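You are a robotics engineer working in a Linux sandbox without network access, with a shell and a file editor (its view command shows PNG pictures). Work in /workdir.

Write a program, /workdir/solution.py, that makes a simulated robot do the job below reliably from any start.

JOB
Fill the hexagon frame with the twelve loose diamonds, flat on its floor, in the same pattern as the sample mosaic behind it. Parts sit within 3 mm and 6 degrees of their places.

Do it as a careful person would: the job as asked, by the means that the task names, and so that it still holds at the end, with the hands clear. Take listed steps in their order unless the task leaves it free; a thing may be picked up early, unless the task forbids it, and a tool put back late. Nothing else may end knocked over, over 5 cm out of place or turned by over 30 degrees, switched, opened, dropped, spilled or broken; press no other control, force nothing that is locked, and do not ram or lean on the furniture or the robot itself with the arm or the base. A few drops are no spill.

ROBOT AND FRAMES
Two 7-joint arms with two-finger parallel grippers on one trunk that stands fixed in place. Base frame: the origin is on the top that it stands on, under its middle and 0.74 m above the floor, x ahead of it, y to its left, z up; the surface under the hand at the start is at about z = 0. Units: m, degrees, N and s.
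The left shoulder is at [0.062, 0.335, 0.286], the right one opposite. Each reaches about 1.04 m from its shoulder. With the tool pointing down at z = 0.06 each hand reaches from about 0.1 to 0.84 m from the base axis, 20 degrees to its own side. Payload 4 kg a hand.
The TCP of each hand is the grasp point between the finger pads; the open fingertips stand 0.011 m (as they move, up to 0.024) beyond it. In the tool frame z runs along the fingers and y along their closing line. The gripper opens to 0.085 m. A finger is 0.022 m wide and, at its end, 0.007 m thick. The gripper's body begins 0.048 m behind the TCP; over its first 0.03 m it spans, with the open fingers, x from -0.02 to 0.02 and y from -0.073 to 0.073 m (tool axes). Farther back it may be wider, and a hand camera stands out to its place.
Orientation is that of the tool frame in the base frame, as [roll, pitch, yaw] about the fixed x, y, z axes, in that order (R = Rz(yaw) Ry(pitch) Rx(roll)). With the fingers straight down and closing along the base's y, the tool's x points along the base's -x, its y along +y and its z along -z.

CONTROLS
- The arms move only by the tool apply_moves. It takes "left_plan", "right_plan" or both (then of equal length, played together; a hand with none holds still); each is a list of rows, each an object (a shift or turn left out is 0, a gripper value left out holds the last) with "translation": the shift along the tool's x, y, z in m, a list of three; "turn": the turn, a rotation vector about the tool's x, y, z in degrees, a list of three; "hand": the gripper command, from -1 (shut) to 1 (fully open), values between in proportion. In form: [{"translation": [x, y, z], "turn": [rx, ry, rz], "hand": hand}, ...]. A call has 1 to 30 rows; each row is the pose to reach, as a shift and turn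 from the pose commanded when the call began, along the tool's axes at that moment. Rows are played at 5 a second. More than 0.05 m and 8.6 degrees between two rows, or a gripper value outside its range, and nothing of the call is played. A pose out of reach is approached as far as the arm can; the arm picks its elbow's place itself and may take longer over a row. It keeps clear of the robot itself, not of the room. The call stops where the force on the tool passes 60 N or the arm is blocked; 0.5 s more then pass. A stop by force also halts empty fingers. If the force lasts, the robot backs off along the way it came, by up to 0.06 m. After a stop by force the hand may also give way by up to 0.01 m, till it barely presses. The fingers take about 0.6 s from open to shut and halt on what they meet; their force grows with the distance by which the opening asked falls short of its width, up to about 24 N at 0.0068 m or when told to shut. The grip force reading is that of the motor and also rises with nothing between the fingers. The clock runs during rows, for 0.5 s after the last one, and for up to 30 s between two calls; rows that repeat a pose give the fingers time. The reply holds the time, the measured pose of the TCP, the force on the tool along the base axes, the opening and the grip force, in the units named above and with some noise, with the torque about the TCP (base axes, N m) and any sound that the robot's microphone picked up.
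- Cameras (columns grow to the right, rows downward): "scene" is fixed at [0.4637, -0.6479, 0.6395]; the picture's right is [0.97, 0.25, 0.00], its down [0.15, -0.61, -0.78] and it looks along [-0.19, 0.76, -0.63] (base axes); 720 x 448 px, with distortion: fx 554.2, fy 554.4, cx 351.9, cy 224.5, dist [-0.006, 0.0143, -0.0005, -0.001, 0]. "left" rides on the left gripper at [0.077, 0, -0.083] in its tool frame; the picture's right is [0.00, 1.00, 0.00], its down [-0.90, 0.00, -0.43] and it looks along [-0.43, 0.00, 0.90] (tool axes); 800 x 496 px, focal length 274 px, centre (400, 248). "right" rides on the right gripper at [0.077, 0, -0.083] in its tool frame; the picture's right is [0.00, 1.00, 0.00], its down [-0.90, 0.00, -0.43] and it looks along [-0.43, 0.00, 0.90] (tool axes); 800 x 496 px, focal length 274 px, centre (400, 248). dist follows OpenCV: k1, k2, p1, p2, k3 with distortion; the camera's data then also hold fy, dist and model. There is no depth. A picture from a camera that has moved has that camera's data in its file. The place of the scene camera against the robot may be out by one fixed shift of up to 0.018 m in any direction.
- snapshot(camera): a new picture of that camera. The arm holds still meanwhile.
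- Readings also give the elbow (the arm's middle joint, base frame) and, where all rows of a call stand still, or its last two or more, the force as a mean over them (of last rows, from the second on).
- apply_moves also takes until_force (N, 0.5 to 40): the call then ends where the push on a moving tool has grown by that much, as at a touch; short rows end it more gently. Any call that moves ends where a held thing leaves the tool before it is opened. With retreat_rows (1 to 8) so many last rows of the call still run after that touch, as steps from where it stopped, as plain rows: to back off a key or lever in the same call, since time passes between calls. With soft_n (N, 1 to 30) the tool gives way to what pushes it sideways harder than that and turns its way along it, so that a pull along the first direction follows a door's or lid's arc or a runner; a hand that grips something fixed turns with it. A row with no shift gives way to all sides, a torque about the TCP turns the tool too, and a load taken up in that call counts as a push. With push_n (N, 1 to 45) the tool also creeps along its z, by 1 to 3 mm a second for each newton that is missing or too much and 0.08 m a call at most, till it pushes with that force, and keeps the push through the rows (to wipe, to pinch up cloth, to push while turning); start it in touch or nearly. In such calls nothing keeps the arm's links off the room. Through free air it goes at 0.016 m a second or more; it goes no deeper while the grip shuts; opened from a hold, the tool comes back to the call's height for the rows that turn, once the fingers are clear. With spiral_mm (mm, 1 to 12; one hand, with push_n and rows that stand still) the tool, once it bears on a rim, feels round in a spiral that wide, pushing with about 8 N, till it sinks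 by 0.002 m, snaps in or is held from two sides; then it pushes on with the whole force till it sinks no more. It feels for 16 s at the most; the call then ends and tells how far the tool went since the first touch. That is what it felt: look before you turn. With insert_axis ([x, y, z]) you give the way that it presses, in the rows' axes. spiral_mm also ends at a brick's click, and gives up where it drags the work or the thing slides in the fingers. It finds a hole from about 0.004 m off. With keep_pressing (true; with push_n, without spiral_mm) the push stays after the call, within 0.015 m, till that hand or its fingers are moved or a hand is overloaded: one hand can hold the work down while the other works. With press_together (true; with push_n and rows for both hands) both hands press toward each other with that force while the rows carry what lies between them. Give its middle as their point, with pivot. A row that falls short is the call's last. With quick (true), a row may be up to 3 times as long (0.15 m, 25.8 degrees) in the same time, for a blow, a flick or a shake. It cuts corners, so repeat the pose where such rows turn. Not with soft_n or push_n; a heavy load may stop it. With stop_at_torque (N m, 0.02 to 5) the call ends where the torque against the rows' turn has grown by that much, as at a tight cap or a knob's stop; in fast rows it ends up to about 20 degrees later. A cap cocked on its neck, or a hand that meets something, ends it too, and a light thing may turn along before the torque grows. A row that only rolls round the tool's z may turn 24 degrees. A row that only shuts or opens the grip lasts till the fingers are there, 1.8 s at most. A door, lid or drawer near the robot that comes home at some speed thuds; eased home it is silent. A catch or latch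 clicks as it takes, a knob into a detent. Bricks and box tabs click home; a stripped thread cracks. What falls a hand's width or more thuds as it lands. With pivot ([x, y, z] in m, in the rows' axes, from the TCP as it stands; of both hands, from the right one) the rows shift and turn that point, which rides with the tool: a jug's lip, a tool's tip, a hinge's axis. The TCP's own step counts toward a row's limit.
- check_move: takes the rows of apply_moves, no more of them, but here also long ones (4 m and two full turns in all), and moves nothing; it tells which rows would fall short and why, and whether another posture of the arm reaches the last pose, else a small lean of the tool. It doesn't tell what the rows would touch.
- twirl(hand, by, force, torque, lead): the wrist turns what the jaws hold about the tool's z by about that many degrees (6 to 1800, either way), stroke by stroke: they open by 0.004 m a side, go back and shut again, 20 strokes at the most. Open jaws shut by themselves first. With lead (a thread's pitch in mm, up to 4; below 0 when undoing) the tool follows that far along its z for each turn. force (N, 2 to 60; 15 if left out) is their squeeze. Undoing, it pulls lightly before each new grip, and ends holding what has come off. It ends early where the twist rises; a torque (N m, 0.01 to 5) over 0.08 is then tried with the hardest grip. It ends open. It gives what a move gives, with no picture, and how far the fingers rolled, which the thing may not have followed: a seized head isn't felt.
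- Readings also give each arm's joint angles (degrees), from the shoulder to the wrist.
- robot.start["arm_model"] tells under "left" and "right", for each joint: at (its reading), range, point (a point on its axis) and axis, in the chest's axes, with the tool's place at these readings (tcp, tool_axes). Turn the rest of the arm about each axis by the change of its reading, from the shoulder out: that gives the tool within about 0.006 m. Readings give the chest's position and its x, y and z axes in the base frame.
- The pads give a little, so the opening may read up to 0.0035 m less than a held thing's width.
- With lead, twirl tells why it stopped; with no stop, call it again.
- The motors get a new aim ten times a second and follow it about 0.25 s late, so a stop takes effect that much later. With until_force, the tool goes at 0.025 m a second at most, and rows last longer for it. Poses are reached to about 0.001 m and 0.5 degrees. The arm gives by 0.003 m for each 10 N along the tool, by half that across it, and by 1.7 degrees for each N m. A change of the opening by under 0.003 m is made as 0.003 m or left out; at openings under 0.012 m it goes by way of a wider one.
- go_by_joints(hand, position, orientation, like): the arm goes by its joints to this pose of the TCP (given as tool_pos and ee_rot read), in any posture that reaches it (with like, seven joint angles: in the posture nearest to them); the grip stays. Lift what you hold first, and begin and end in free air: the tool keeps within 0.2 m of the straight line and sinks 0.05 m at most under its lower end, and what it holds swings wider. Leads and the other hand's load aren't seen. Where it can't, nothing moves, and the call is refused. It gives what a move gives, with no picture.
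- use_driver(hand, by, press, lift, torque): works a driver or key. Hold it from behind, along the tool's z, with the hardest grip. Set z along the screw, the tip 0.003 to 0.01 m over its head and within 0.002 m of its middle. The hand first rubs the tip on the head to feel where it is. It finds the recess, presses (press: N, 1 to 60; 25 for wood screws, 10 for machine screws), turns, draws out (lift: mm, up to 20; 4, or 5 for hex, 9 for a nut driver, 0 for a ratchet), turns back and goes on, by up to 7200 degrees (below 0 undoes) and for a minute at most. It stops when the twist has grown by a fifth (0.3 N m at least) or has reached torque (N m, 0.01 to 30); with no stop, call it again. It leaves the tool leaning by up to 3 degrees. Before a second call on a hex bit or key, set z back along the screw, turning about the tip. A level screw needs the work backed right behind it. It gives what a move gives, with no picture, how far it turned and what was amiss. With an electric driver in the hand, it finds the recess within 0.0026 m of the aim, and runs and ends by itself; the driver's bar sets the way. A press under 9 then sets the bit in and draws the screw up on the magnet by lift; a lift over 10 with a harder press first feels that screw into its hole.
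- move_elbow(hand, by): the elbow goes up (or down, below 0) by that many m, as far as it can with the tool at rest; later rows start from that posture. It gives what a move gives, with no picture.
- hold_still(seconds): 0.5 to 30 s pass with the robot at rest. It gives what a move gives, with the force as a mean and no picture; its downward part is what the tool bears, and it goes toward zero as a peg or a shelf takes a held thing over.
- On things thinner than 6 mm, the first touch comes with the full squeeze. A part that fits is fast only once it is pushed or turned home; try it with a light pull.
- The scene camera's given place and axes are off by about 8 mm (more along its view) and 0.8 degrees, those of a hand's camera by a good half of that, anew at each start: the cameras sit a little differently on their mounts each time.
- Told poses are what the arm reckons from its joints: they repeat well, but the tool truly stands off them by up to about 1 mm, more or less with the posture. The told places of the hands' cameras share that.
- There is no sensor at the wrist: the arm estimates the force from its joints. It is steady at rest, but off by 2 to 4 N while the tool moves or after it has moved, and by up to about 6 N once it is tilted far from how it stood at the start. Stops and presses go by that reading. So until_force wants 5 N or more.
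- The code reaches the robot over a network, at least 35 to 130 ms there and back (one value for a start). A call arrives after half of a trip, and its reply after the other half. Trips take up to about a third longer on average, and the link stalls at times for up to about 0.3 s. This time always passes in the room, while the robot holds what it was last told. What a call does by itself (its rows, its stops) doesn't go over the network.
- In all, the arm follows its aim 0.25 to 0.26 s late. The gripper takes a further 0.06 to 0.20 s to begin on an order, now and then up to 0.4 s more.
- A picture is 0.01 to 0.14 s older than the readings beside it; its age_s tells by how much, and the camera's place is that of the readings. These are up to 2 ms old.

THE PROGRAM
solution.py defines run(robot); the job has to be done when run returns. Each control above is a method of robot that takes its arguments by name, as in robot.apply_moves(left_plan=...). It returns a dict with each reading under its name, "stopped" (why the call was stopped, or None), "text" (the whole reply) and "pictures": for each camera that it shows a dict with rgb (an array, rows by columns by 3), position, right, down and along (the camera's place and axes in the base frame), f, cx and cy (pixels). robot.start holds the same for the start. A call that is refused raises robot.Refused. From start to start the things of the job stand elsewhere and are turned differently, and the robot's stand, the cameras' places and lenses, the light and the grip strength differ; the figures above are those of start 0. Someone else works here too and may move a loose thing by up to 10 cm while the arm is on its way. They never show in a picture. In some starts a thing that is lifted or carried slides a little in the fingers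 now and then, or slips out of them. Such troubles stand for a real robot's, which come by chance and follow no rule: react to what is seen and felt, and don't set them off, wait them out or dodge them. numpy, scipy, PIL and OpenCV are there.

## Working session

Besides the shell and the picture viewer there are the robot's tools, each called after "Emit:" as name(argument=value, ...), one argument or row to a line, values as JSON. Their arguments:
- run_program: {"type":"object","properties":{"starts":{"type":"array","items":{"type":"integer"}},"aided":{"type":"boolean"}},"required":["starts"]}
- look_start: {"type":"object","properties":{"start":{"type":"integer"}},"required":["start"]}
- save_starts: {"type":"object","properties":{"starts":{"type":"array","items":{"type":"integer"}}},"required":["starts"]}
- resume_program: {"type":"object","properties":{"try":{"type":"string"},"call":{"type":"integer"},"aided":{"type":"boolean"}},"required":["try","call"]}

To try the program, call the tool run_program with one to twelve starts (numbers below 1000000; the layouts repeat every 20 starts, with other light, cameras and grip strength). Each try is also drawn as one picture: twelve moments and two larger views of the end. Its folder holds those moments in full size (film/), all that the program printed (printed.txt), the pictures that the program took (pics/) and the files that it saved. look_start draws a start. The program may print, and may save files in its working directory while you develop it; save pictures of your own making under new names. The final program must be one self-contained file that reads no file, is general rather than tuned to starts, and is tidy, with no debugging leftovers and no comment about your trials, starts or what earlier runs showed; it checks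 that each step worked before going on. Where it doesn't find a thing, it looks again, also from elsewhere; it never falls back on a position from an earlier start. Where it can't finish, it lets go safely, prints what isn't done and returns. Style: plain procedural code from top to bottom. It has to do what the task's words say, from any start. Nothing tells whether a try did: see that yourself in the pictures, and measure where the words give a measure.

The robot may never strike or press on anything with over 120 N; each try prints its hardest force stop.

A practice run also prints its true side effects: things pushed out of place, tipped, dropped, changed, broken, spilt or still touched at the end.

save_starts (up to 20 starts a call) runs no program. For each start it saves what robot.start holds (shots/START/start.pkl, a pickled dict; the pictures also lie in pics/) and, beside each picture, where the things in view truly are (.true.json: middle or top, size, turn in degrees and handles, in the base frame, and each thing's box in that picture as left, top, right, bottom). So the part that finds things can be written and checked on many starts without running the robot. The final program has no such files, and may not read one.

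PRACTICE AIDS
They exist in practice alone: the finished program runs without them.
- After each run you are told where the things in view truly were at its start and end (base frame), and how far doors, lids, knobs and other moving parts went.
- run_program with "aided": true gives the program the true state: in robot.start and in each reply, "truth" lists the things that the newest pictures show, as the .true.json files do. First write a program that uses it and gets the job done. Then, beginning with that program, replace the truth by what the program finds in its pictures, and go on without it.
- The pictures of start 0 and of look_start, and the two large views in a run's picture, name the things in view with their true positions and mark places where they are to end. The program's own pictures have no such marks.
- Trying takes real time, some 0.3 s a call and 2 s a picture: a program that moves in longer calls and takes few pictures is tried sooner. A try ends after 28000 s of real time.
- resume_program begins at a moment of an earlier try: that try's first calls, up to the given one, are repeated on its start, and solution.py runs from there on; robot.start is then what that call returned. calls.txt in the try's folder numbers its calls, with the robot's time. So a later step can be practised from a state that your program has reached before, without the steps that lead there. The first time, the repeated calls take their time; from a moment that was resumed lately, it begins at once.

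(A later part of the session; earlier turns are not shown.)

View /workdir/runs/003_start0/film.png

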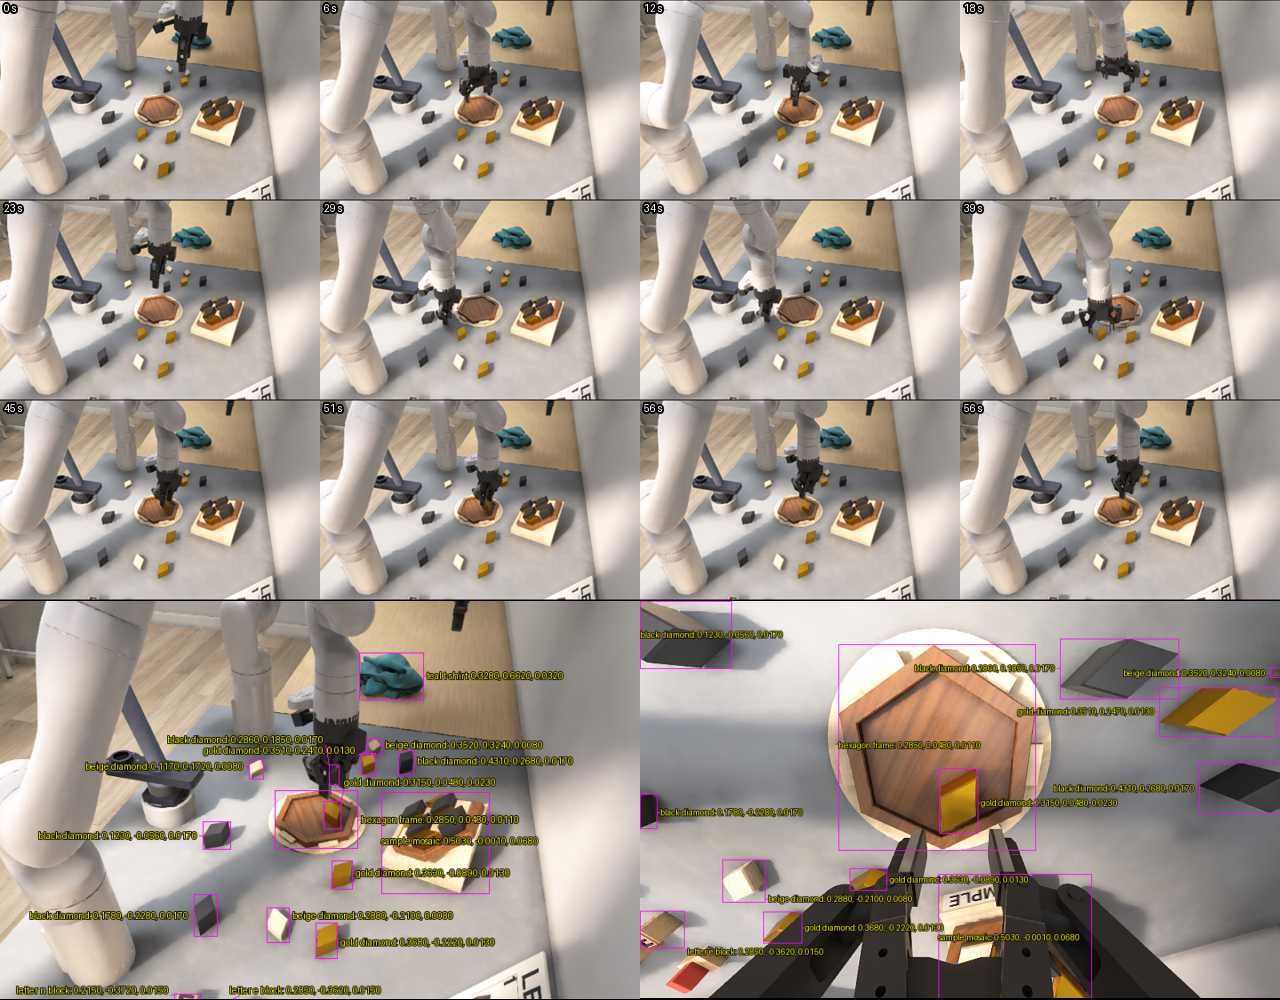

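```bash
cd /workdir; python3 - <<'E'
import cv2,numpy as np
L=['006','011','037','043','046','048','052','064']
ims=[cv2.imread(f'runs/003_start0/pics/{n}_right.png') for n in L]
cv2.imwrite('dev/m.jpg',np.vstack([np.hstack(ims[i:i+2]) for i in range(0,8,2)]),[1,92])
E
```

```text
(no output)
```

View /workdir/dev/m.jpg

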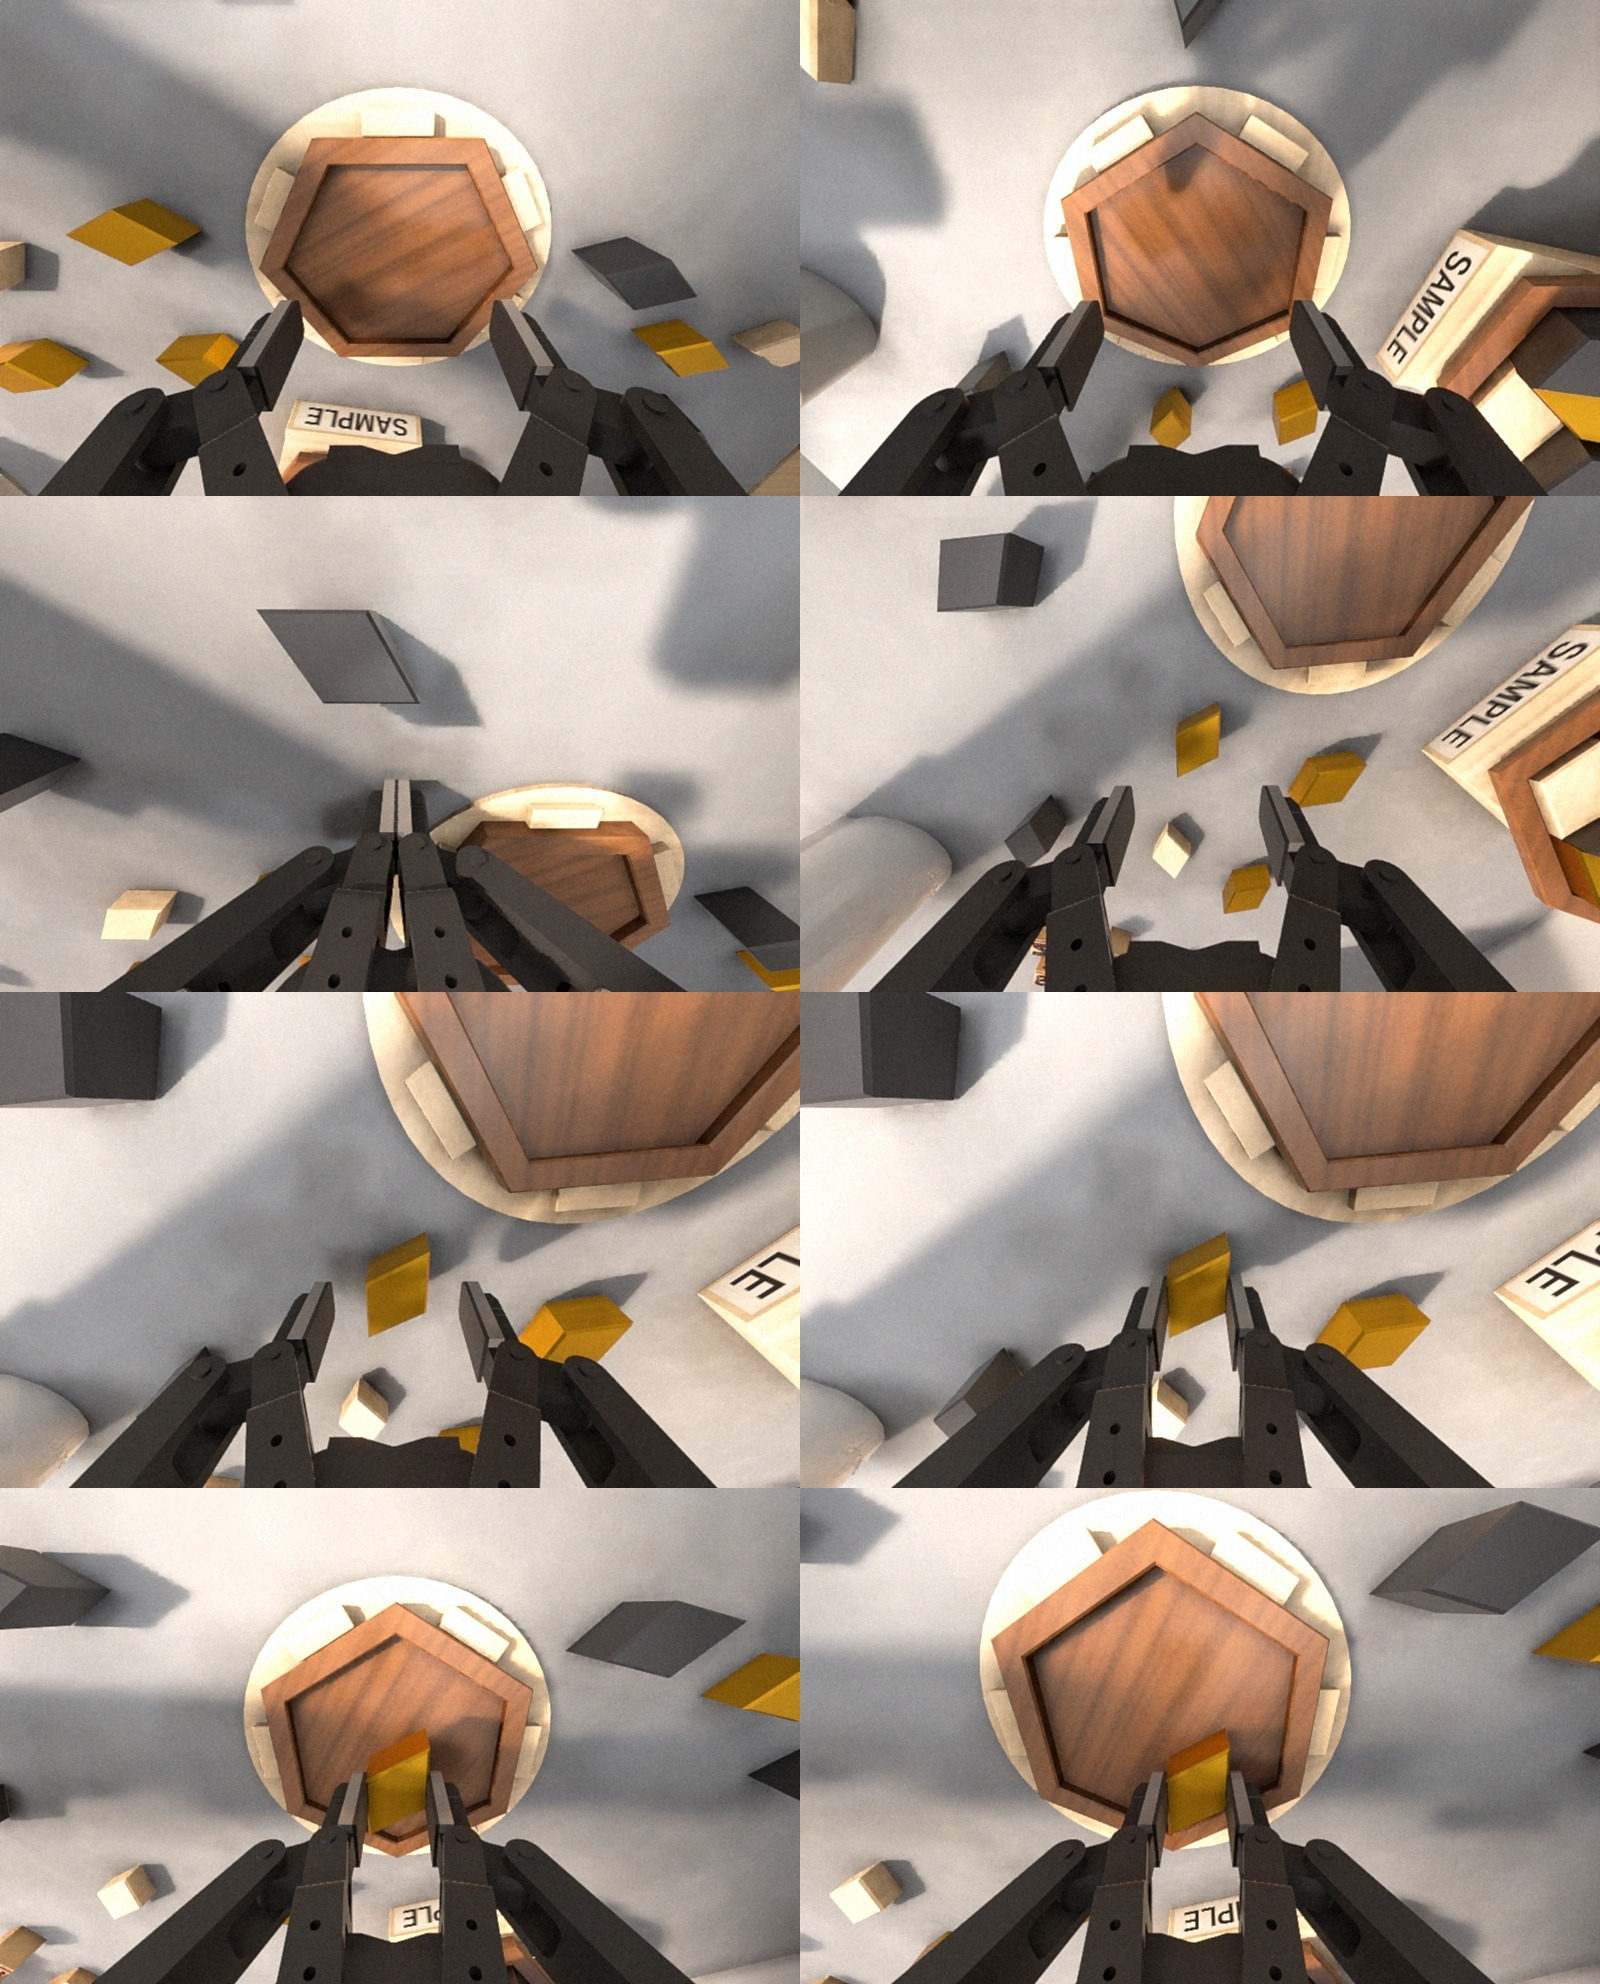

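```bash
cd /workdir; python3 - <<'E'
import cv2,numpy as np
def crop(n,x,y,w=200,k=4):
    im=cv2.imread(f'runs/003_start0/pics/{n}_right.png')[y:y+w,x:x+w]
    im=(255*(im/255.)**0.7).astype(np.uint8)
    return cv2.resize(im,None,fx=k,fy=k,interpolation=cv2.INTER_CUBIC)
ims=[crop('037',240,60),crop('048',300,200),crop('046',0,0),crop('064',560,0)]
cv2.imwrite('dev/m.jpg',np.vstack([np.hstack(ims[i:i+2]) for i in range(0,4,2)]),[1,92])
E
```

```text
(no output)
```

View /workdir/dev/m.jpg

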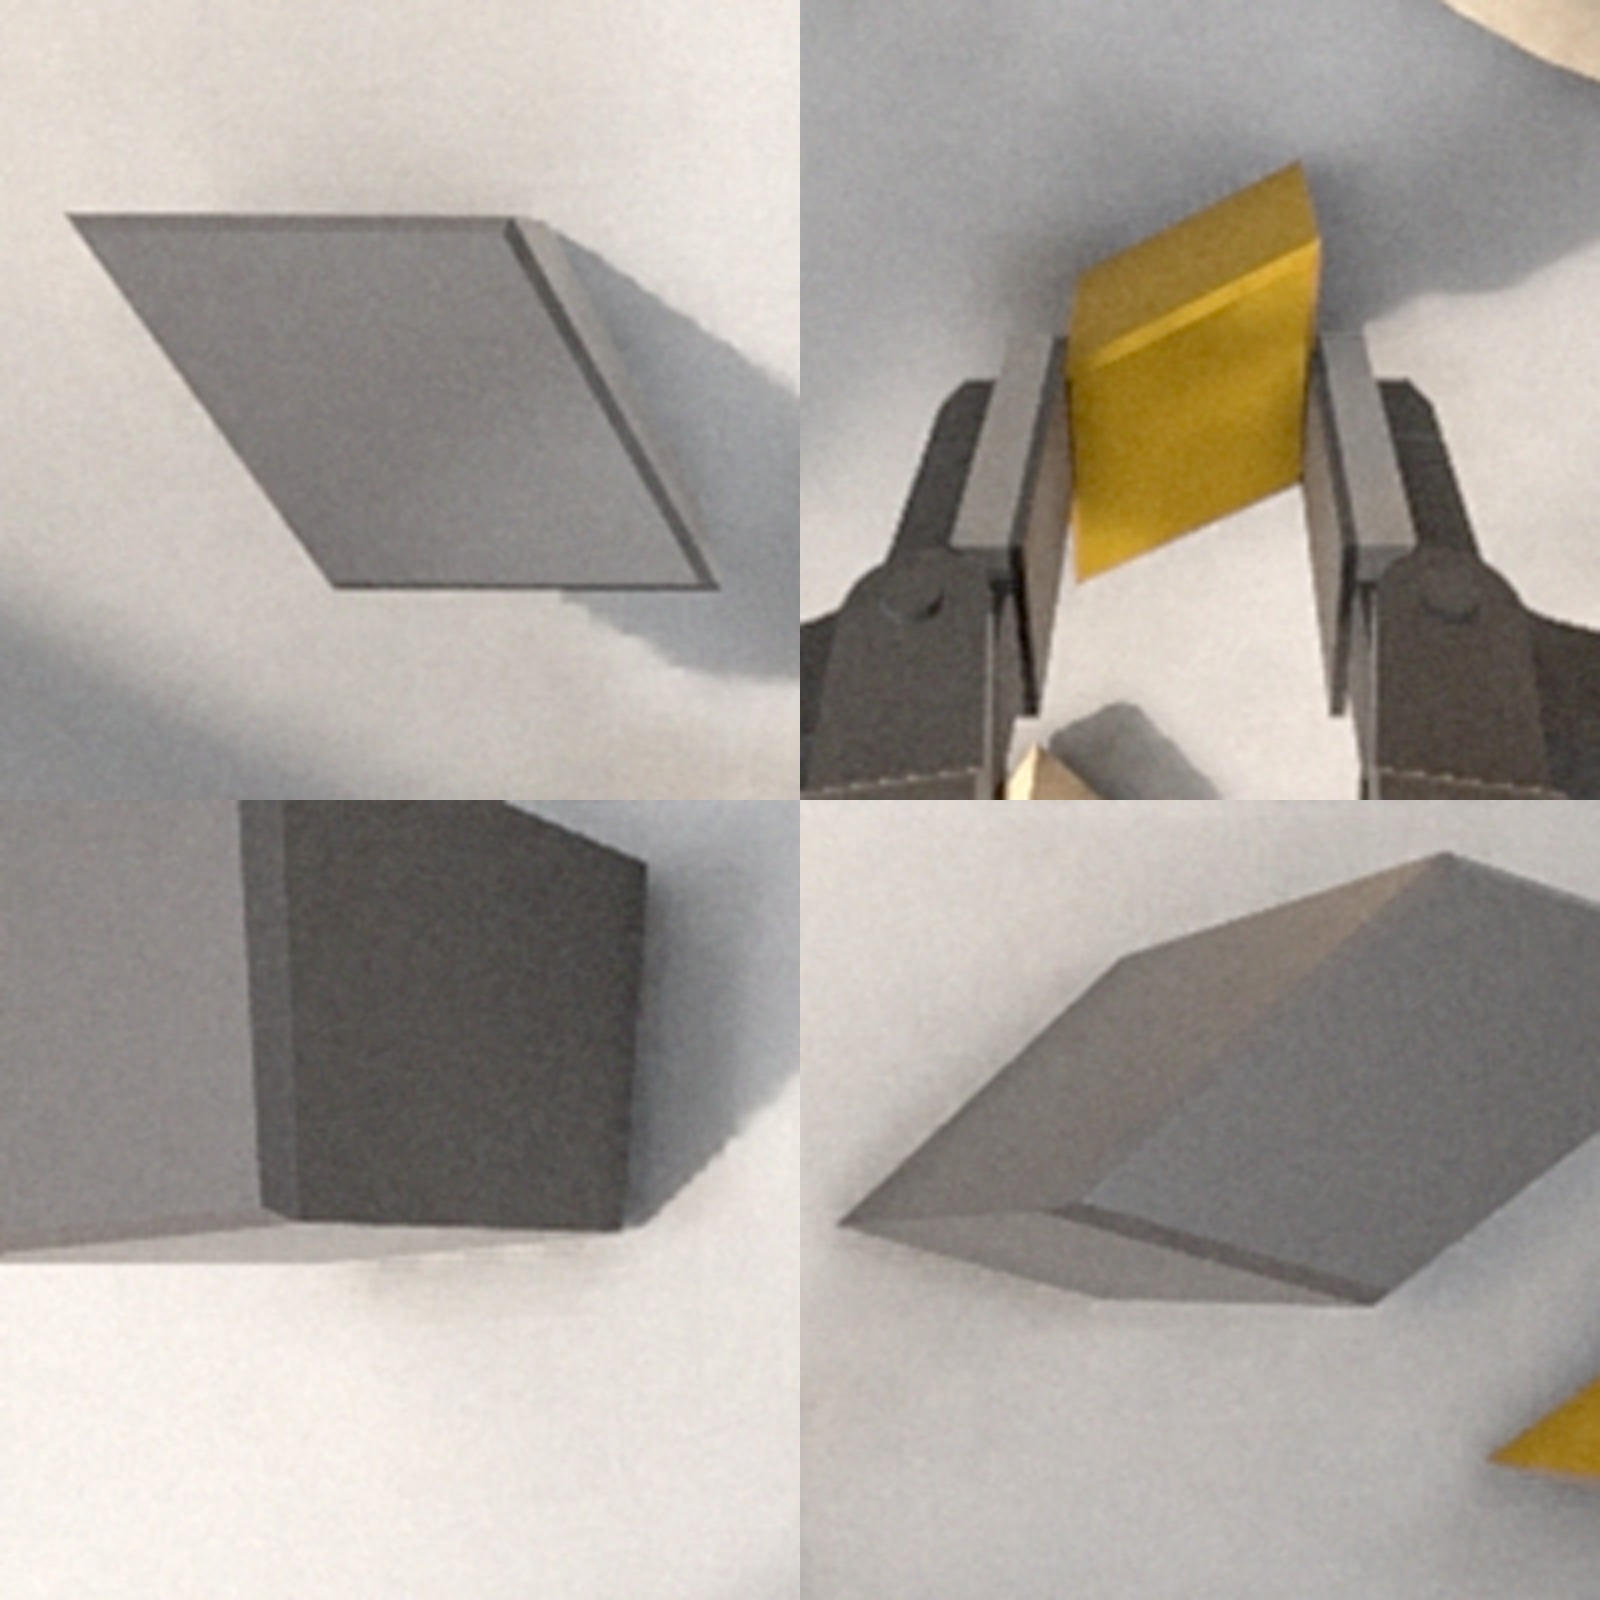

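```bash
cd /workdir; cat > solution.py <<'E'
import numpy as np, pickle, time
from scipy.spatial.transform import Rotation as Rot

def run(robot):
    st={'r':robot.start}
    def pose(h):
        r=st['r']; return np.array(r[h+'_tool_pos']),Rot.from_euler('xyz',r[h+'_ee_rot'],degrees=True)
    cmd={h:pose(h) for h in ('left','right')}
    def down(psi,tilt=0): return Rot.from_euler('z',psi,degrees=True)*Rot.from_euler('y',180+tilt,degrees=True)
    def go(h,p,R,hand=None,hold=0,step=0.04,tag='',**kw):
        p=np.array(p)
        p0,R0=cmd[h]; d=R0.inv().apply(p-p0); w=(R0.inv()*R).as_rotvec(degrees=True)
        n=max(1,int(np.ceil(max(np.linalg.norm(d)/step,np.linalg.norm(w)/8))))
        rows=[{'translation':list(d*k/n),'turn':list(w*k/n)} for k in range(1,n+1)]
        rows+= [dict(rows[-1]) for _ in range(hold)]
        if hand is not None:
            for r in rows: r['hand']=hand
        st['r']=r=robot.apply_moves(**{h+'_plan':rows},**kw)
        cmd[h]=(p,R)
        p1,R1=pose(h)
        print(tag,np.round(p*1000,2),'err',np.round((p1-p)*1000,2),np.round((R1*R.inv()).as_rotvec(degrees=True),2),'t',r['time_s'],r['stopped'],r[h+'_joint angles'],r[h+'_wrist_force'],r[h+'_finger_gap'])
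        return r
    P=np.array([0.3,0.05,0.08]); R=down(-30)
    go('right',P,R,hold=1)
    for k in range(3): go('right',P,R,tag='same')
    for k in range(1,14): go('right',P+[0.0002*k,0,0],R,tag='x')
    for k in range(1,10): go('right',P+[0.0026,0.0002*k,0],R,tag='y')
    for k in range(1,10): go('right',P+[0.0026,0.0018,0],down(-30+0.1*k),tag='psi')
    for k in range(3):
        go('right',P+[0,0,0.02],R,tag='up')
        go('right',P,R,tag='down1')
    for k in range(3):
        go('right',P+[0,0,0.02],R,tag='up')
        go('right',P,R,step=0.002,tag='down10')
    for k in range(3):
        go('right',P+[0,0,0.02],R,tag='up')
        go('right',P,R,step=0.002,until_force=8,tag='downF')
    for k in range(1,10): go('right',P-[0,0,0.002*k],R,tag='z')
    for k in range(3):
        go('right',P+[0.01,0.01,0],R,tag='diag',hold=4)
        go('right',P,R,tag='back',hold=4)
    for g in [-0.32,-0.28,-0.24,-0.2,-0.16,-0.12,0,0.4]:
        go('right',P,R,tag='g %g'%g,hand=g,hold=2)
E
```

```text
(no output)
```

Emit:
run_program(
  starts=[1],
)

```text
start 1: the program ran to its end; ended at 85 s after 76 calls; force stops 0; side effects: none; picture: runs/004_start1/film.png
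truly, at the start (base frame, m): beige diamond middle [0.248, 0.146, 0.008], turned 105.0 degrees; beige diamond middle [0.296, -0.271, 0.008], turned -50.0 degrees; beige diamond middle [0.34, 0.249, 0.008], turned -80.0 degrees; beige diamond middle [0.279, 0.279, 0.008], turned -91.0 degrees; gold diamond middle [0.247, -0.15, 0.013], turned -103.0 degrees; gold diamond middle [0.384, -0.136, 0.013], turned 4.0 degrees; gold diamond middle [0.395, 0.149, 0.013], turned -70.0 degrees; gold diamond middle [0.395, -0.209, 0.013], turned -17.0 degrees; black diamond middle [0.451, 0.236, 0.017], turned 146.0 degrees; black diamond middle [0.174, -0.247, 0.017], turned -76.0 degrees; black diamond middle [0.135, -0.089, 0.017], turned -105.0 degrees; black diamond middle [0.155, 0.091, 0.017], turned -92.0 degrees; sample mosaic middle [0.549, -0.024, 0.068], turned -95.0 degrees; hexagon frame middle [0.285, -0.002, 0.011], turned -90.0 degrees; teal t-shirt middle [0.328, 0.612, 0.032], its own corners (two of the hem, then the upper outer ends) [[0.303, 0.584, 0.002], [0.313, 0.643, 0.001], [0.298, 0.702, 0.001], [0.372, 0.567, 0.001]], the middle of its top edge [0.343, 0.635, 0.061], 19% lying open
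truly, at the end (base frame, m): beige diamond middle [0.248, 0.146, 0.008], turned 105.0 degrees; beige diamond middle [0.296, -0.271, 0.008], turned -50.0 degrees; beige diamond middle [0.34, 0.249, 0.008], turned -80.0 degrees; beige diamond middle [0.279, 0.279, 0.008], turned -91.0 degrees; gold diamond middle [0.247, -0.15, 0.013], turned -103.0 degrees; gold diamond middle [0.384, -0.136, 0.013], turned 4.0 degrees; gold diamond middle [0.395, 0.149, 0.013], turned -70.0 degrees; gold diamond middle [0.395, -0.209, 0.013], turned -17.0 degrees; black diamond middle [0.451, 0.236, 0.017], turned 146.0 degrees; black diamond middle [0.174, -0.247, 0.017], turned -76.0 degrees; black diamond middle [0.135, -0.089, 0.017], turned -105.0 degrees; black diamond middle [0.155, 0.091, 0.017], turned -92.0 degrees; hexagon frame middle [0.285, -0.002, 0.011], turned -90.0 degrees; sample mosaic middle [0.549, -0.024, 0.068], turned -95.0 degrees; teal t-shirt middle [0.328, 0.612, 0.032], its own corners (two of the hem, then the upper outer ends) [[0.303, 0.584, 0.002], [0.313, 0.643, 0.001], [0.298, 0.702, 0.001], [0.372, 0.567, 0.001]], the middle of its top edge [0.343, 0.635, 0.061], 19% lying open
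7 0.  ] t 61.4 None [49.6, 37.8, -11.5, 103.9, 10.9, 39.4, 82.8] [-1.6, 0.4, -2.3] 0.0853
z [300.  50.  66.] err [ 0.8  0.  -0.2] [0.1  0.17 0.  ] t 62.2 None [49.6, 38.0, -11.5, 104.0, 10.9, 39.1, 82.7] [-0.8, -0.8, -0.5] 0.0853
z [300.  50.  64.] err [ 0.8 -0.2 -0.5] [0.1  0.17 0.  ] t 63.0 None [49.7, 38.2, -11.4, 104.1, 11.0, 38.8, 82.6] [-0.2, -1.3, -1.2] 0.0853
z [300.  50.  62.] err [ 0.6 -0.3 -0.3] [0.1  0.17 0.  ] t 63.9 None [49.7, 38.4, -11.4, 104.2, 11.1, 38.5, 82.6] [0.1, 0.3, -2.3] 0.0853
diag [310.  60.  80.] err [ 0.5 -0.1  0.5] [0.1  0.17 0.  ] t 65.5 None [50.0, 37.5, -10.5, 100.7, 9.2, 42.6, 84.8] [1.0, -0.7, -1.3] 0.0853
back [300.  50.  80.] err [ 0.7 -0.1  0.1] [0.1  0.17 0.  ] t 67.2 None [50.2, 36.3, -10.7, 103.5, 9.3, 41.1, 84.1] [0.7, -0.9, -2.5] 0.0853
diag [310.  60.  80.] err [ 0.8  0.2 -0.6] [0.1  0.17 0.  ] t 68.8 None [49.9, 37.6, -10.7, 100.6, 9.4, 42.6, 84.6] [-0.2, -0.2, -1.3] 0.0853
back [300.  50.  80.] err [ 1.1  0.2 -0.5] [0.1  0.17 0.  ] t 70.4 None [50.0, 36.4, -10.8, 103.4, 9.5, 41.1, 84.0] [0.6, -0.1, -2.0] 0.0853
diag [310.  60.  80.] err [ 0.7 -0.2 -0.2] [0.1  0.17 0.  ] t 72.0 None [49.7, 37.6, -10.9, 100.7, 9.6, 42.6, 84.5] [-0.3, 0.3, -1.4] 0.0853
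back [300.  50.  80.] err [ 0.9 -0.2 -0.3] [0.1  0.17 0.  ] t 73.7 None [49.9, 36.4, -11.0, 103.5, 9.7, 41.1, 83.8] [-0.6, 0.2, -1.4] 0.0853
g -0.32 [300.  50.  80.] err [ 0.9 -0.2 -0.4] [0.1  0.17 0.  ] t 75.5 None [49.9, 36.4, -11.0, 103.5, 9.7, 41.1, 83.8] [-0.7, 0.2, -1.5] 0.0296
g -0.28 [300.  50.  80.] err [ 0.9 -0.3 -0.4] [0.1  0.17 0.  ] t 76.7 None [49.9, 36.4, -11.0, 103.5, 9.7, 41.1, 83.8] [-0.7, 0.2, -1.4] 0.0296
g -0.24 [300.  50.  80.] err [ 0.9 -0.2 -0.4] [0.1  0.17 0.  ] t 77.9 None [49.9, 36.4, -11.0, 103.5, 9.7, 41.1, 83.8] [-0.7, 0.2, -1.4] 0.0325
g -0.2 [300.  50.  80.] err [ 0.9 -0.2 -0.4] [0.1  0.17 0.  ] t 79.1 None [49.9, 36.4, -11.0, 103.5, 9.7, 41.1, 83.8] [-0.6, 0.2, -1.4] 0.0325
g -0.16 [300.  50.  80.] err [ 1.  -0.3 -0.5] [0.1  0.17 0.  ] t 80.3 None [49.9, 36.4, -11.0, 103.5, 9.7, 41.1, 83.8] [-0.5, 0.2, -1.4] 0.0356
g -0.12 [300.  50.  80.] err [ 1.  -0.3 -0.5] [0.1  0.17 0.  ] t 81.5 None [49.9, 36.4, -11.0, 103.5, 9.7, 41.1, 83.8] [-0.7, 0.2, -1.4] 0.0385
g 0 [300.  50.  80.] err [ 1.  -0.3 -0.5] [0.1  0.17 0.  ] t 82.9 None [49.9, 36.4, -11.0, 103.5, 9.7, 41.0, 83.8] [-0.6, 0.2, -1.4] 0.0424
g 0.4 [300.  50.  80.] err [ 1.  -0.3 -0.6] [0.1  0.17 0.  ] t 84.5 None [49.9, 36.4, -11.0, 103.5, 9.7, 41.0, 83.8] [-0.7, 0.3, -1.3] 0.0595
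```

```bash
cd /workdir; cat runs/004*/printed.txt
```

```text
 [300.  50.  80.] err [ 0.   0.1 -0.2] [ 0.05  0.09 -0.  ] t 2.2 None [49.5, 36.5, -11.9, 103.4, 10.5, 41.2, 83.0] [-1.4, 0.2, -2.8] 0.0853
same [300.  50.  80.] err [ 0.  -0.1 -0.1] [ 0.1   0.17 -0.  ] t 3.0 None [49.4, 36.4, -11.9, 103.5, 10.5, 41.2, 83.1] [-1.4, 0.3, -2.7] 0.0853
same [300.  50.  80.] err [ 0.1  0.  -0.1] [ 0.1   0.17 -0.  ] t 3.9 None [49.4, 36.4, -11.9, 103.4, 10.5, 41.2, 83.1] [-1.4, 0.3, -2.7] 0.0853
same [300.  50.  80.] err [ 0.1  0.  -0.1] [ 0.1   0.17 -0.  ] t 4.7 None [49.4, 36.4, -11.9, 103.4, 10.5, 41.2, 83.1] [-1.5, 0.2, -2.7] 0.0853
x [300.2  50.   80. ] err [-0.1 -0.1 -0.1] [ 0.1   0.17 -0.  ] t 5.5 None [49.4, 36.4, -11.9, 103.4, 10.5, 41.2, 83.1] [-1.4, 0.2, -2.6] 0.0853
x [300.4  50.   80. ] err [-0.3 -0.1 -0.1] [ 0.1   0.17 -0.  ] t 6.3 None [49.4, 36.4, -11.9, 103.5, 10.5, 41.2, 83.1] [-1.3, 0.2, -2.7] 0.0853
x [300.6  50.   80. ] err [0.6 0.2 0.1] [ 0.1   0.17 -0.  ] t 7.1 None [49.3, 36.5, -11.9, 103.3, 10.5, 41.3, 83.1] [-0.1, 0.1, -1.9] 0.0853
x [300.8  50.   80. ] err [0.2 0.2 0. ] [ 0.1   0.17 -0.  ] t 7.9 None [49.3, 36.5, -11.9, 103.3, 10.5, 41.3, 83.1] [-0.2, 0.1, -1.9] 0.0853
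x [301.  50.  80.] err [0.1 0.2 0.1] [ 0.1   0.17 -0.  ] t 8.8 None [49.3, 36.5, -11.9, 103.3, 10.5, 41.3, 83.1] [-0.1, 0.1, -1.8] 0.0853
x [301.2  50.   80. ] err [-0.2  0.2  0.1] [ 0.1   0.17 -0.  ] t 9.6 None [49.3, 36.5, -11.9, 103.3, 10.5, 41.3, 83.1] [-0.2, 0.1, -1.9] 0.0853
x [301.4  50.   80. ] err [-0.3  0.2  0.1] [ 0.1   0.17 -0.  ] t 10.4 None [49.3, 36.5, -11.9, 103.3, 10.5, 41.3, 83.1] [-0.2, 0.0, -1.9] 0.0853
x [301.6  50.   80. ] err [ 0.6  0.4 -0.1] [ 0.1   0.17 -0.  ] t 11.2 None [49.2, 36.6, -11.9, 103.1, 10.5, 41.4, 83.2] [-0.6, 0.4, -1.6] 0.0853
x [301.8  50.   80. ] err [ 0.3  0.3 -0.2] [ 0.1   0.17 -0.  ] t 12.0 None [49.2, 36.6, -11.9, 103.2, 10.5, 41.3, 83.2] [-0.5, 0.4, -1.6] 0.0853
x [302.  50.  80.] err [ 0.5 -0.6 -0.2] [ 0.1   0.17 -0.  ] t 12.8 None [49.1, 36.5, -11.9, 103.3, 10.5, 41.3, 83.3] [-1.3, 0.4, -2.4] 0.0853
x [302.2  50.   80. ] err [ 0.4 -0.5 -0.1] [ 0.1   0.17 -0.  ] t 13.6 None [49.1, 36.5, -11.9, 103.3, 10.5, 41.3, 83.3] [-1.4, 0.5, -2.4] 0.0853
x [302.4  50.   80. ] err [ 1.2 -0.1 -0.3] [ 0.1   0.17 -0.  ] t 14.4 None [49.0, 36.6, -11.9, 103.1, 10.5, 41.4, 83.4] [-1.5, 1.3, -3.4] 0.0853
x [302.6  50.   80. ] err [ 0.9 -0.2 -0.4] [ 0.1   0.17 -0.  ] t 15.2 None [49.0, 36.6, -11.9, 103.1, 10.5, 41.3, 83.4] [-1.5, 1.3, -3.4] 0.0853
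y [302.6  50.2  80. ] err [ 0.9 -0.3 -0.4] [ 0.1   0.17 -0.  ] t 16.0 None [49.0, 36.6, -11.9, 103.1, 10.5, 41.3, 83.4] [-1.5, 1.2, -3.3] 0.0853
y [302.6  50.4  80. ] err [ 0.9 -0.5 -0.4] [ 0.1   0.17 -0.  ] t 16.9 None [49.0, 36.6, -11.9, 103.1, 10.5, 41.3, 83.4] [-1.5, 1.3, -3.4] 0.0853
y [302.6  50.6  80. ] err [ 0.5  0.2 -0.4] [ 0.1   0.17 -0.  ] t 17.6 None [49.1, 36.7, -11.9, 103.0, 10.5, 41.4, 83.3] [-0.1, 0.6, -1.8] 0.0853
y [302.6  50.8  80. ] err [ 0.5 -0.1 -0.4] [ 0.1   0.17 -0.  ] t 18.5 None [49.1, 36.7, -11.9, 103.0, 10.5, 41.4, 83.3] [0.0, 0.6, -1.8] 0.0853
y [302.6  51.   80. ] err [ 0.5 -0.2 -0.4] [ 0.1   0.17 -0.  ] t 19.3 None [49.1, 36.7, -11.9, 103.0, 10.5, 41.4, 83.3] [0.0, 0.5, -1.9] 0.0853
y [302.6  51.2  80. ] err [ 0.5 -0.4 -0.4] [ 0.1   0.17 -0.  ] t 20.1 None [49.1, 36.7, -11.9, 103.0, 10.5, 41.4, 83.3] [-0.1, 0.5, -1.8] 0.0853
y [302.6  51.4  80. ] err [ 0.5 -0.2 -0.3] [ 0.1   0.17 -0.1 ] t 20.9 None [49.2, 36.7, -11.9, 102.9, 10.5, 41.5, 83.2] [0.2, -0.3, -1.2] 0.0853
y [302.6  51.6  80. ] err [ 0.5 -0.4 -0.3] [ 0.1   0.17 -0.  ] t 21.7 None [49.2, 36.7, -12.0, 102.9, 10.5, 41.5, 83.3] [-1.9, -1.0, -1.6] 0.0853
y [302.6  51.8  80. ] err [ 0.6 -0.6 -0.2] [ 0.1   0.17 -0.  ] t 22.5 None [49.2, 36.7, -11.9, 102.9, 10.5, 41.5, 83.3] [-1.9, -1.0, -1.6] 0.0853
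psi [302.6  51.8  80. ] err [ 0.6 -0.2  0.1] [ 0.1   0.17 -0.1 ] t 23.3 None [49.2, 36.7, -12.0, 102.8, 10.5, 41.6, 83.3] [-0.9, 0.6, -0.5] 0.0853
psi [302.6  51.8  80. ] err [ 0.6 -0.1  0.2] [ 0.1   0.17 -0.2 ] t 24.1 None [49.2, 36.7, -12.0, 102.8, 10.5, 41.6, 83.2] [-0.9, 0.5, -0.5] 0.0853
psi [302.6  51.8  80. ] err [ 0.6 -0.1  0.2] [ 0.1   0.17 -0.3 ] t 24.9 None [49.2, 36.7, -12.0, 102.8, 10.5, 41.6, 83.2] [-0.8, 0.5, -0.5] 0.0853
psi [302.6  51.8  80. ] err [ 0.5 -0.   0. ] [0.1  0.17 0.1 ] t 25.7 None [50.2, 36.6, -10.5, 102.9, 9.2, 41.4, 85.0] [-0.5, -0.3, -1.5] 0.0853
psi [302.6  51.8  80. ] err [ 0.6 -0.1  0.2] [ 0.1   0.17 -0.  ] t 26.6 None [50.1, 36.5, -10.5, 102.9, 9.2, 41.4, 84.9] [-0.4, -0.2, -1.5] 0.0853
psi [302.6  51.8  80. ] err [ 0.6 -0.1  0.1] [ 0.1   0.17 -0.1 ] t 27.4 None [50.1, 36.5, -10.5, 102.9, 9.2, 41.4, 84.9] [-0.5, -0.2, -1.3] 0.0853
psi [302.6  51.8  80. ] err [ 0.6 -0.1  0.1] [ 0.1   0.17 -0.2 ] t 28.2 None [50.1, 36.5, -10.5, 102.9, 9.2, 41.4, 84.9] [-0.5, -0.1, -1.5] 0.0853
psi [302.6  51.8  80. ] err [ 0.6 -0.1  0.1] [ 0.1   0.17 -0.3 ] t 29.1 None [50.1, 36.5, -10.5, 102.9, 9.2, 41.4, 84.9] [-0.5, -0.2, -1.4] 0.0853
psi [302.6  51.8  80. ] err [ 0.7 -0.1  0.2] [0.1  0.17 0.1 ] t 29.9 None [50.0, 36.6, -10.7, 102.9, 9.3, 41.4, 85.3] [0.6, -0.2, -2.0] 0.0853
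up [300.  50. 100.] err [ 0.7 -0.2  0. ] [ 0.19  0.12 -0.1 ] t 30.7 None [49.9, 34.2, -11.1, 102.5, 8.7, 44.0, 84.6] [-0.1, -1.0, -1.9] 0.0853
down1 [300.  50.  80.] err [ 0.7 -0.1 -0.2] [0.1  0.17 0.  ] t 31.5 None [50.1, 36.3, -10.7, 103.5, 9.4, 41.1, 84.1] [-0.6, 0.8, -2.5] 0.0853
up [300.  50. 100.] err [ 0.6 -0.1 -0.1] [0.1  0.17 0.  ] t 32.3 None [49.6, 34.3, -11.4, 102.4, 9.0, 44.1, 84.4] [1.3, 1.5, -2.9] 0.0853
down1 [300.  50.  80.] err [1.  0.5 0. ] [0.1  0.17 0.  ] t 33.1 None [49.9, 36.4, -11.1, 103.3, 9.7, 41.2, 83.8] [-0.8, 0.9, -1.1] 0.0853
up [300.  50. 100.] err [ 0.2 -0.3  0.2] [ 0.19  0.12 -0.  ] t 34.0 None [49.4, 34.2, -11.8, 102.5, 9.3, 44.1, 84.1] [0.5, -2.6, -2.9] 0.0853
down1 [300.  50.  80.] err [1.2 0.3 0. ] [0.1  0.17 0.  ] t 34.8 None [49.7, 36.5, -11.4, 103.3, 10.0, 41.3, 83.6] [0.5, 0.3, -1.7] 0.0853
up [300.  50. 100.] err [ 0.3  0.4 -0.1] [0.1  0.17 0.  ] t 35.6 None [49.2, 34.4, -12.1, 102.4, 9.6, 44.2, 83.8] [1.4, 1.3, -1.7] 0.0853
down10 [300.  50.  80.] err [ 0.7  0.1 -0.1] [0.1  0.17 0.  ] t 38.4 None [49.5, 36.5, -11.7, 103.4, 10.3, 41.2, 83.3] [-0.4, 0.2, -2.3] 0.0853
up [300.  50. 100.] err [ 0.6  0.4 -0.2] [0.1  0.17 0.  ] t 39.2 None [49.0, 34.4, -12.5, 102.3, 9.8, 44.3, 83.6] [-0.2, 1.7, -0.3] 0.0853
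down10 [300.  50.  80.] err [ 0.6  0.  -0.3] [0.1  0.17 0.  ] t 42.0 None [50.3, 36.3, -10.4, 103.4, 9.2, 41.0, 84.2] [-0.3, 1.5, -1.2] 0.0853
up [300.  50. 100.] err [ 0.9 -0.2  0.3] [ 0.19  0.12 -0.  ] t 42.8 None [49.8, 34.2, -11.2, 102.5, 8.8, 44.1, 84.6] [1.5, 0.5, -1.2] 0.0853
down10 [300.  50.  80.] err [ 0.8  0.3 -0.4] [0.1  0.17 0.  ] t 45.6 None [50.1, 36.4, -10.8, 103.3, 9.5, 41.1, 84.0] [0.7, 0.8, -0.5] 0.0853
up [300.  50. 100.] err [0.6 0.1 0.5] [ 0.19  0.12 -0.  ] t 46.4 None [49.5, 34.2, -11.5, 102.5, 9.0, 44.1, 84.3] [2.4, -1.2, -1.9] 0.0853
downF [300.  50.  80.] err [ 0.9  0.3 -0.6] [0.1  0.17 0.  ] t 49.2 None [49.8, 36.5, -11.1, 103.4, 9.8, 41.1, 83.7] [-0.8, 0.3, -1.9] 0.0853
up [300.  50. 100.] err [ 0.1 -0.2  0. ] [ 0.19  0.12 -0.  ] t 50.0 None [49.3, 34.3, -11.9, 102.5, 9.3, 44.1, 84.0] [-0.3, 0.3, -3.3] 0.0853
downF [300.  50.  80.] err [ 0.9  0.1 -0.1] [0.1  0.17 0.  ] t 52.9 None [49.6, 36.4, -11.5, 103.4, 10.1, 41.2, 83.4] [0.6, 1.2, -0.5] 0.0853
up [300.  50. 100.] err [1.  0.1 0. ] [0.1  0.17 0.  ] t 53.7 None [49.0, 34.4, -12.2, 102.4, 9.6, 44.2, 83.8] [-0.6, -1.2, -1.1] 0.0853
downF [300.  50.  80.] err [ 0.9 -0.1 -0.2] [0.1  0.17 0.  ] t 56.5 None [49.4, 36.5, -11.8, 103.4, 10.4, 41.2, 83.2] [0.0, 0.8, -2.1] 0.0853
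z [300.  50.  78.] err [ 0.9  0.  -0.4] [0.1  0.17 0.  ] t 57.3 None [49.4, 36.7, -11.8, 103.4, 10.5, 40.9, 83.1] [0.6, -2.0, 0.6] 0.0853
z [300.  50.  76.] err [ 0.8 -0.3  0. ] [0.1  0.17 0.  ] t 58.1 None [49.4, 36.9, -11.7, 103.6, 10.6, 40.6, 83.0] [-0.6, -0.1, -0.5] 0.0853
z [300.  50.  74.] err [ 0.6 -0.5 -0.5] [0.1  0.17 0.  ] t 58.9 None [49.5, 37.1, -11.7, 103.7, 10.6, 40.3, 83.0] [-1.5, -1.2, -3.4] 0.0853
z [300.  50.  72.] err [ 0.8  0.  -0.6] [0.1  0.17 0.  ] t 59.8 None [49.5, 37.3, -11.6, 103.8, 10.7, 40.0, 82.9] [0.9, 0.9, -1.6] 0.0853
z [300.  50.  70.] err [0.9 0.  0. ] [0.1  0.17 0.  ] t 60.6 None [49.5, 37.5, -11.6, 103.8, 10.8, 39.7, 82.9] [0.0, 0.9, -1.3] 0.0853
z [300.  50.  68.] err [ 0.8  0.1 -0.3] [0.1  0.17 0.  ] t 61.4 None [49.6, 37.8, -11.5, 103.9, 10.9, 39.4, 82.8] [-1.6, 0.4, -2.3] 0.0853
z [300.  50.  66.] err [ 0.8  0.  -0.2] [0.1  0.17 0.  ] t 62.2 None [49.6, 38.0, -11.5, 104.0, 10.9, 39.1, 82.7] [-0.8, -0.8, -0.5] 0.0853
z [300.  50.  64.] err [ 0.8 -0.2 -0.5] [0.1  0.17 0.  ] t 63.0 None [49.7, 38.2, -11.4, 104.1, 11.0, 38.8, 82.6] [-0.2, -1.3, -1.2] 0.0853
z [300.  50.  62.] err [ 0.6 -0.3 -0.3] [0.1  0.17 0.  ] t 63.9 None [49.7, 38.4, -11.4, 104.2, 11.1, 38.5, 82.6] [0.1, 0.3, -2.3] 0.0853
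diag [310.  60.  80.] err [ 0.5 -0.1  0.5] [0.1  0.17 0.  ] t 65.5 None [50.0, 37.5, -10.5, 100.7, 9.2, 42.6, 84.8] [1.0, -0.7, -1.3] 0.0853
back [300.  50.  80.] err [ 0.7 -0.1  0.1] [0.1  0.17 0.  ] t 67.2 None [50.2, 36.3, -10.7, 103.5, 9.3, 41.1, 84.1] [0.7, -0.9, -2.5] 0.0853
diag [310.  60.  80.] err [ 0.8  0.2 -0.6] [0.1  0.17 0.  ] t 68.8 None [49.9, 37.6, -10.7, 100.6, 9.4, 42.6, 84.6] [-0.2, -0.2, -1.3] 0.0853
back [300.  50.  80.] err [ 1.1  0.2 -0.5] [0.1  0.17 0.  ] t 70.4 None [50.0, 36.4, -10.8, 103.4, 9.5, 41.1, 84.0] [0.6, -0.1, -2.0] 0.0853
diag [310.  60.  80.] err [ 0.7 -0.2 -0.2] [0.1  0.17 0.  ] t 72.0 None [49.7, 37.6, -10.9, 100.7, 9.6, 42.6, 84.5] [-0.3, 0.3, -1.4] 0.0853
back [300.  50.  80.] err [ 0.9 -0.2 -0.3] [0.1  0.17 0.  ] t 73.7 None [49.9, 36.4, -11.0, 103.5, 9.7, 41.1, 83.8] [-0.6, 0.2, -1.4] 0.0853
g -0.32 [300.  50.  80.] err [ 0.9 -0.2 -0.4] [0.1  0.17 0.  ] t 75.5 None [49.9, 36.4, -11.0, 103.5, 9.7, 41.1, 83.8] [-0.7, 0.2, -1.5] 0.0296
g -0.28 [300.  50.  80.] err [ 0.9 -0.3 -0.4] [0.1  0.17 0.  ] t 76.7 None [49.9, 36.4, -11.0, 103.5, 9.7, 41.1, 83.8] [-0.7, 0.2, -1.4] 0.0296
g -0.24 [300.  50.  80.] err [ 0.9 -0.2 -0.4] [0.1  0.17 0.  ] t 77.9 None [49.9, 36.4, -11.0, 103.5, 9.7, 41.1, 83.8] [-0.7, 0.2, -1.4] 0.0325
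g -0.2 [300.  50.  80.] err [ 0.9 -0.2 -0.4] [0.1  0.17 0.  ] t 79.1 None [49.9, 36.4, -11.0, 103.5, 9.7, 41.1, 83.8] [-0.6, 0.2, -1.4] 0.0325
g -0.16 [300.  50.  80.] err [ 1.  -0.3 -0.5] [0.1  0.17 0.  ] t 80.3 None [49.9, 36.4, -11.0, 103.5, 9.7, 41.1, 83.8] [-0.5, 0.2, -1.4] 0.0356
g -0.12 [300.  50.  80.] err [ 1.  -0.3 -0.5] [0.1  0.17 0.  ] t 81.5 None [49.9, 36.4, -11.0, 103.5, 9.7, 41.1, 83.8] [-0.7, 0.2, -1.4] 0.0385
g 0 [300.  50.  80.] err [ 1.  -0.3 -0.5] [0.1  0.17 0.  ] t 82.9 None [49.9, 36.4, -11.0, 103.5, 9.7, 41.0, 83.8] [-0.6, 0.2, -1.4] 0.0424
g 0.4 [300.  50.  80.] err [ 1.  -0.3 -0.6] [0.1  0.17 0.  ] t 84.5 None [49.9, 36.4, -11.0, 103.5, 9.7, 41.0, 83.8] [-0.7, 0.3, -1.3] 0.0595
```

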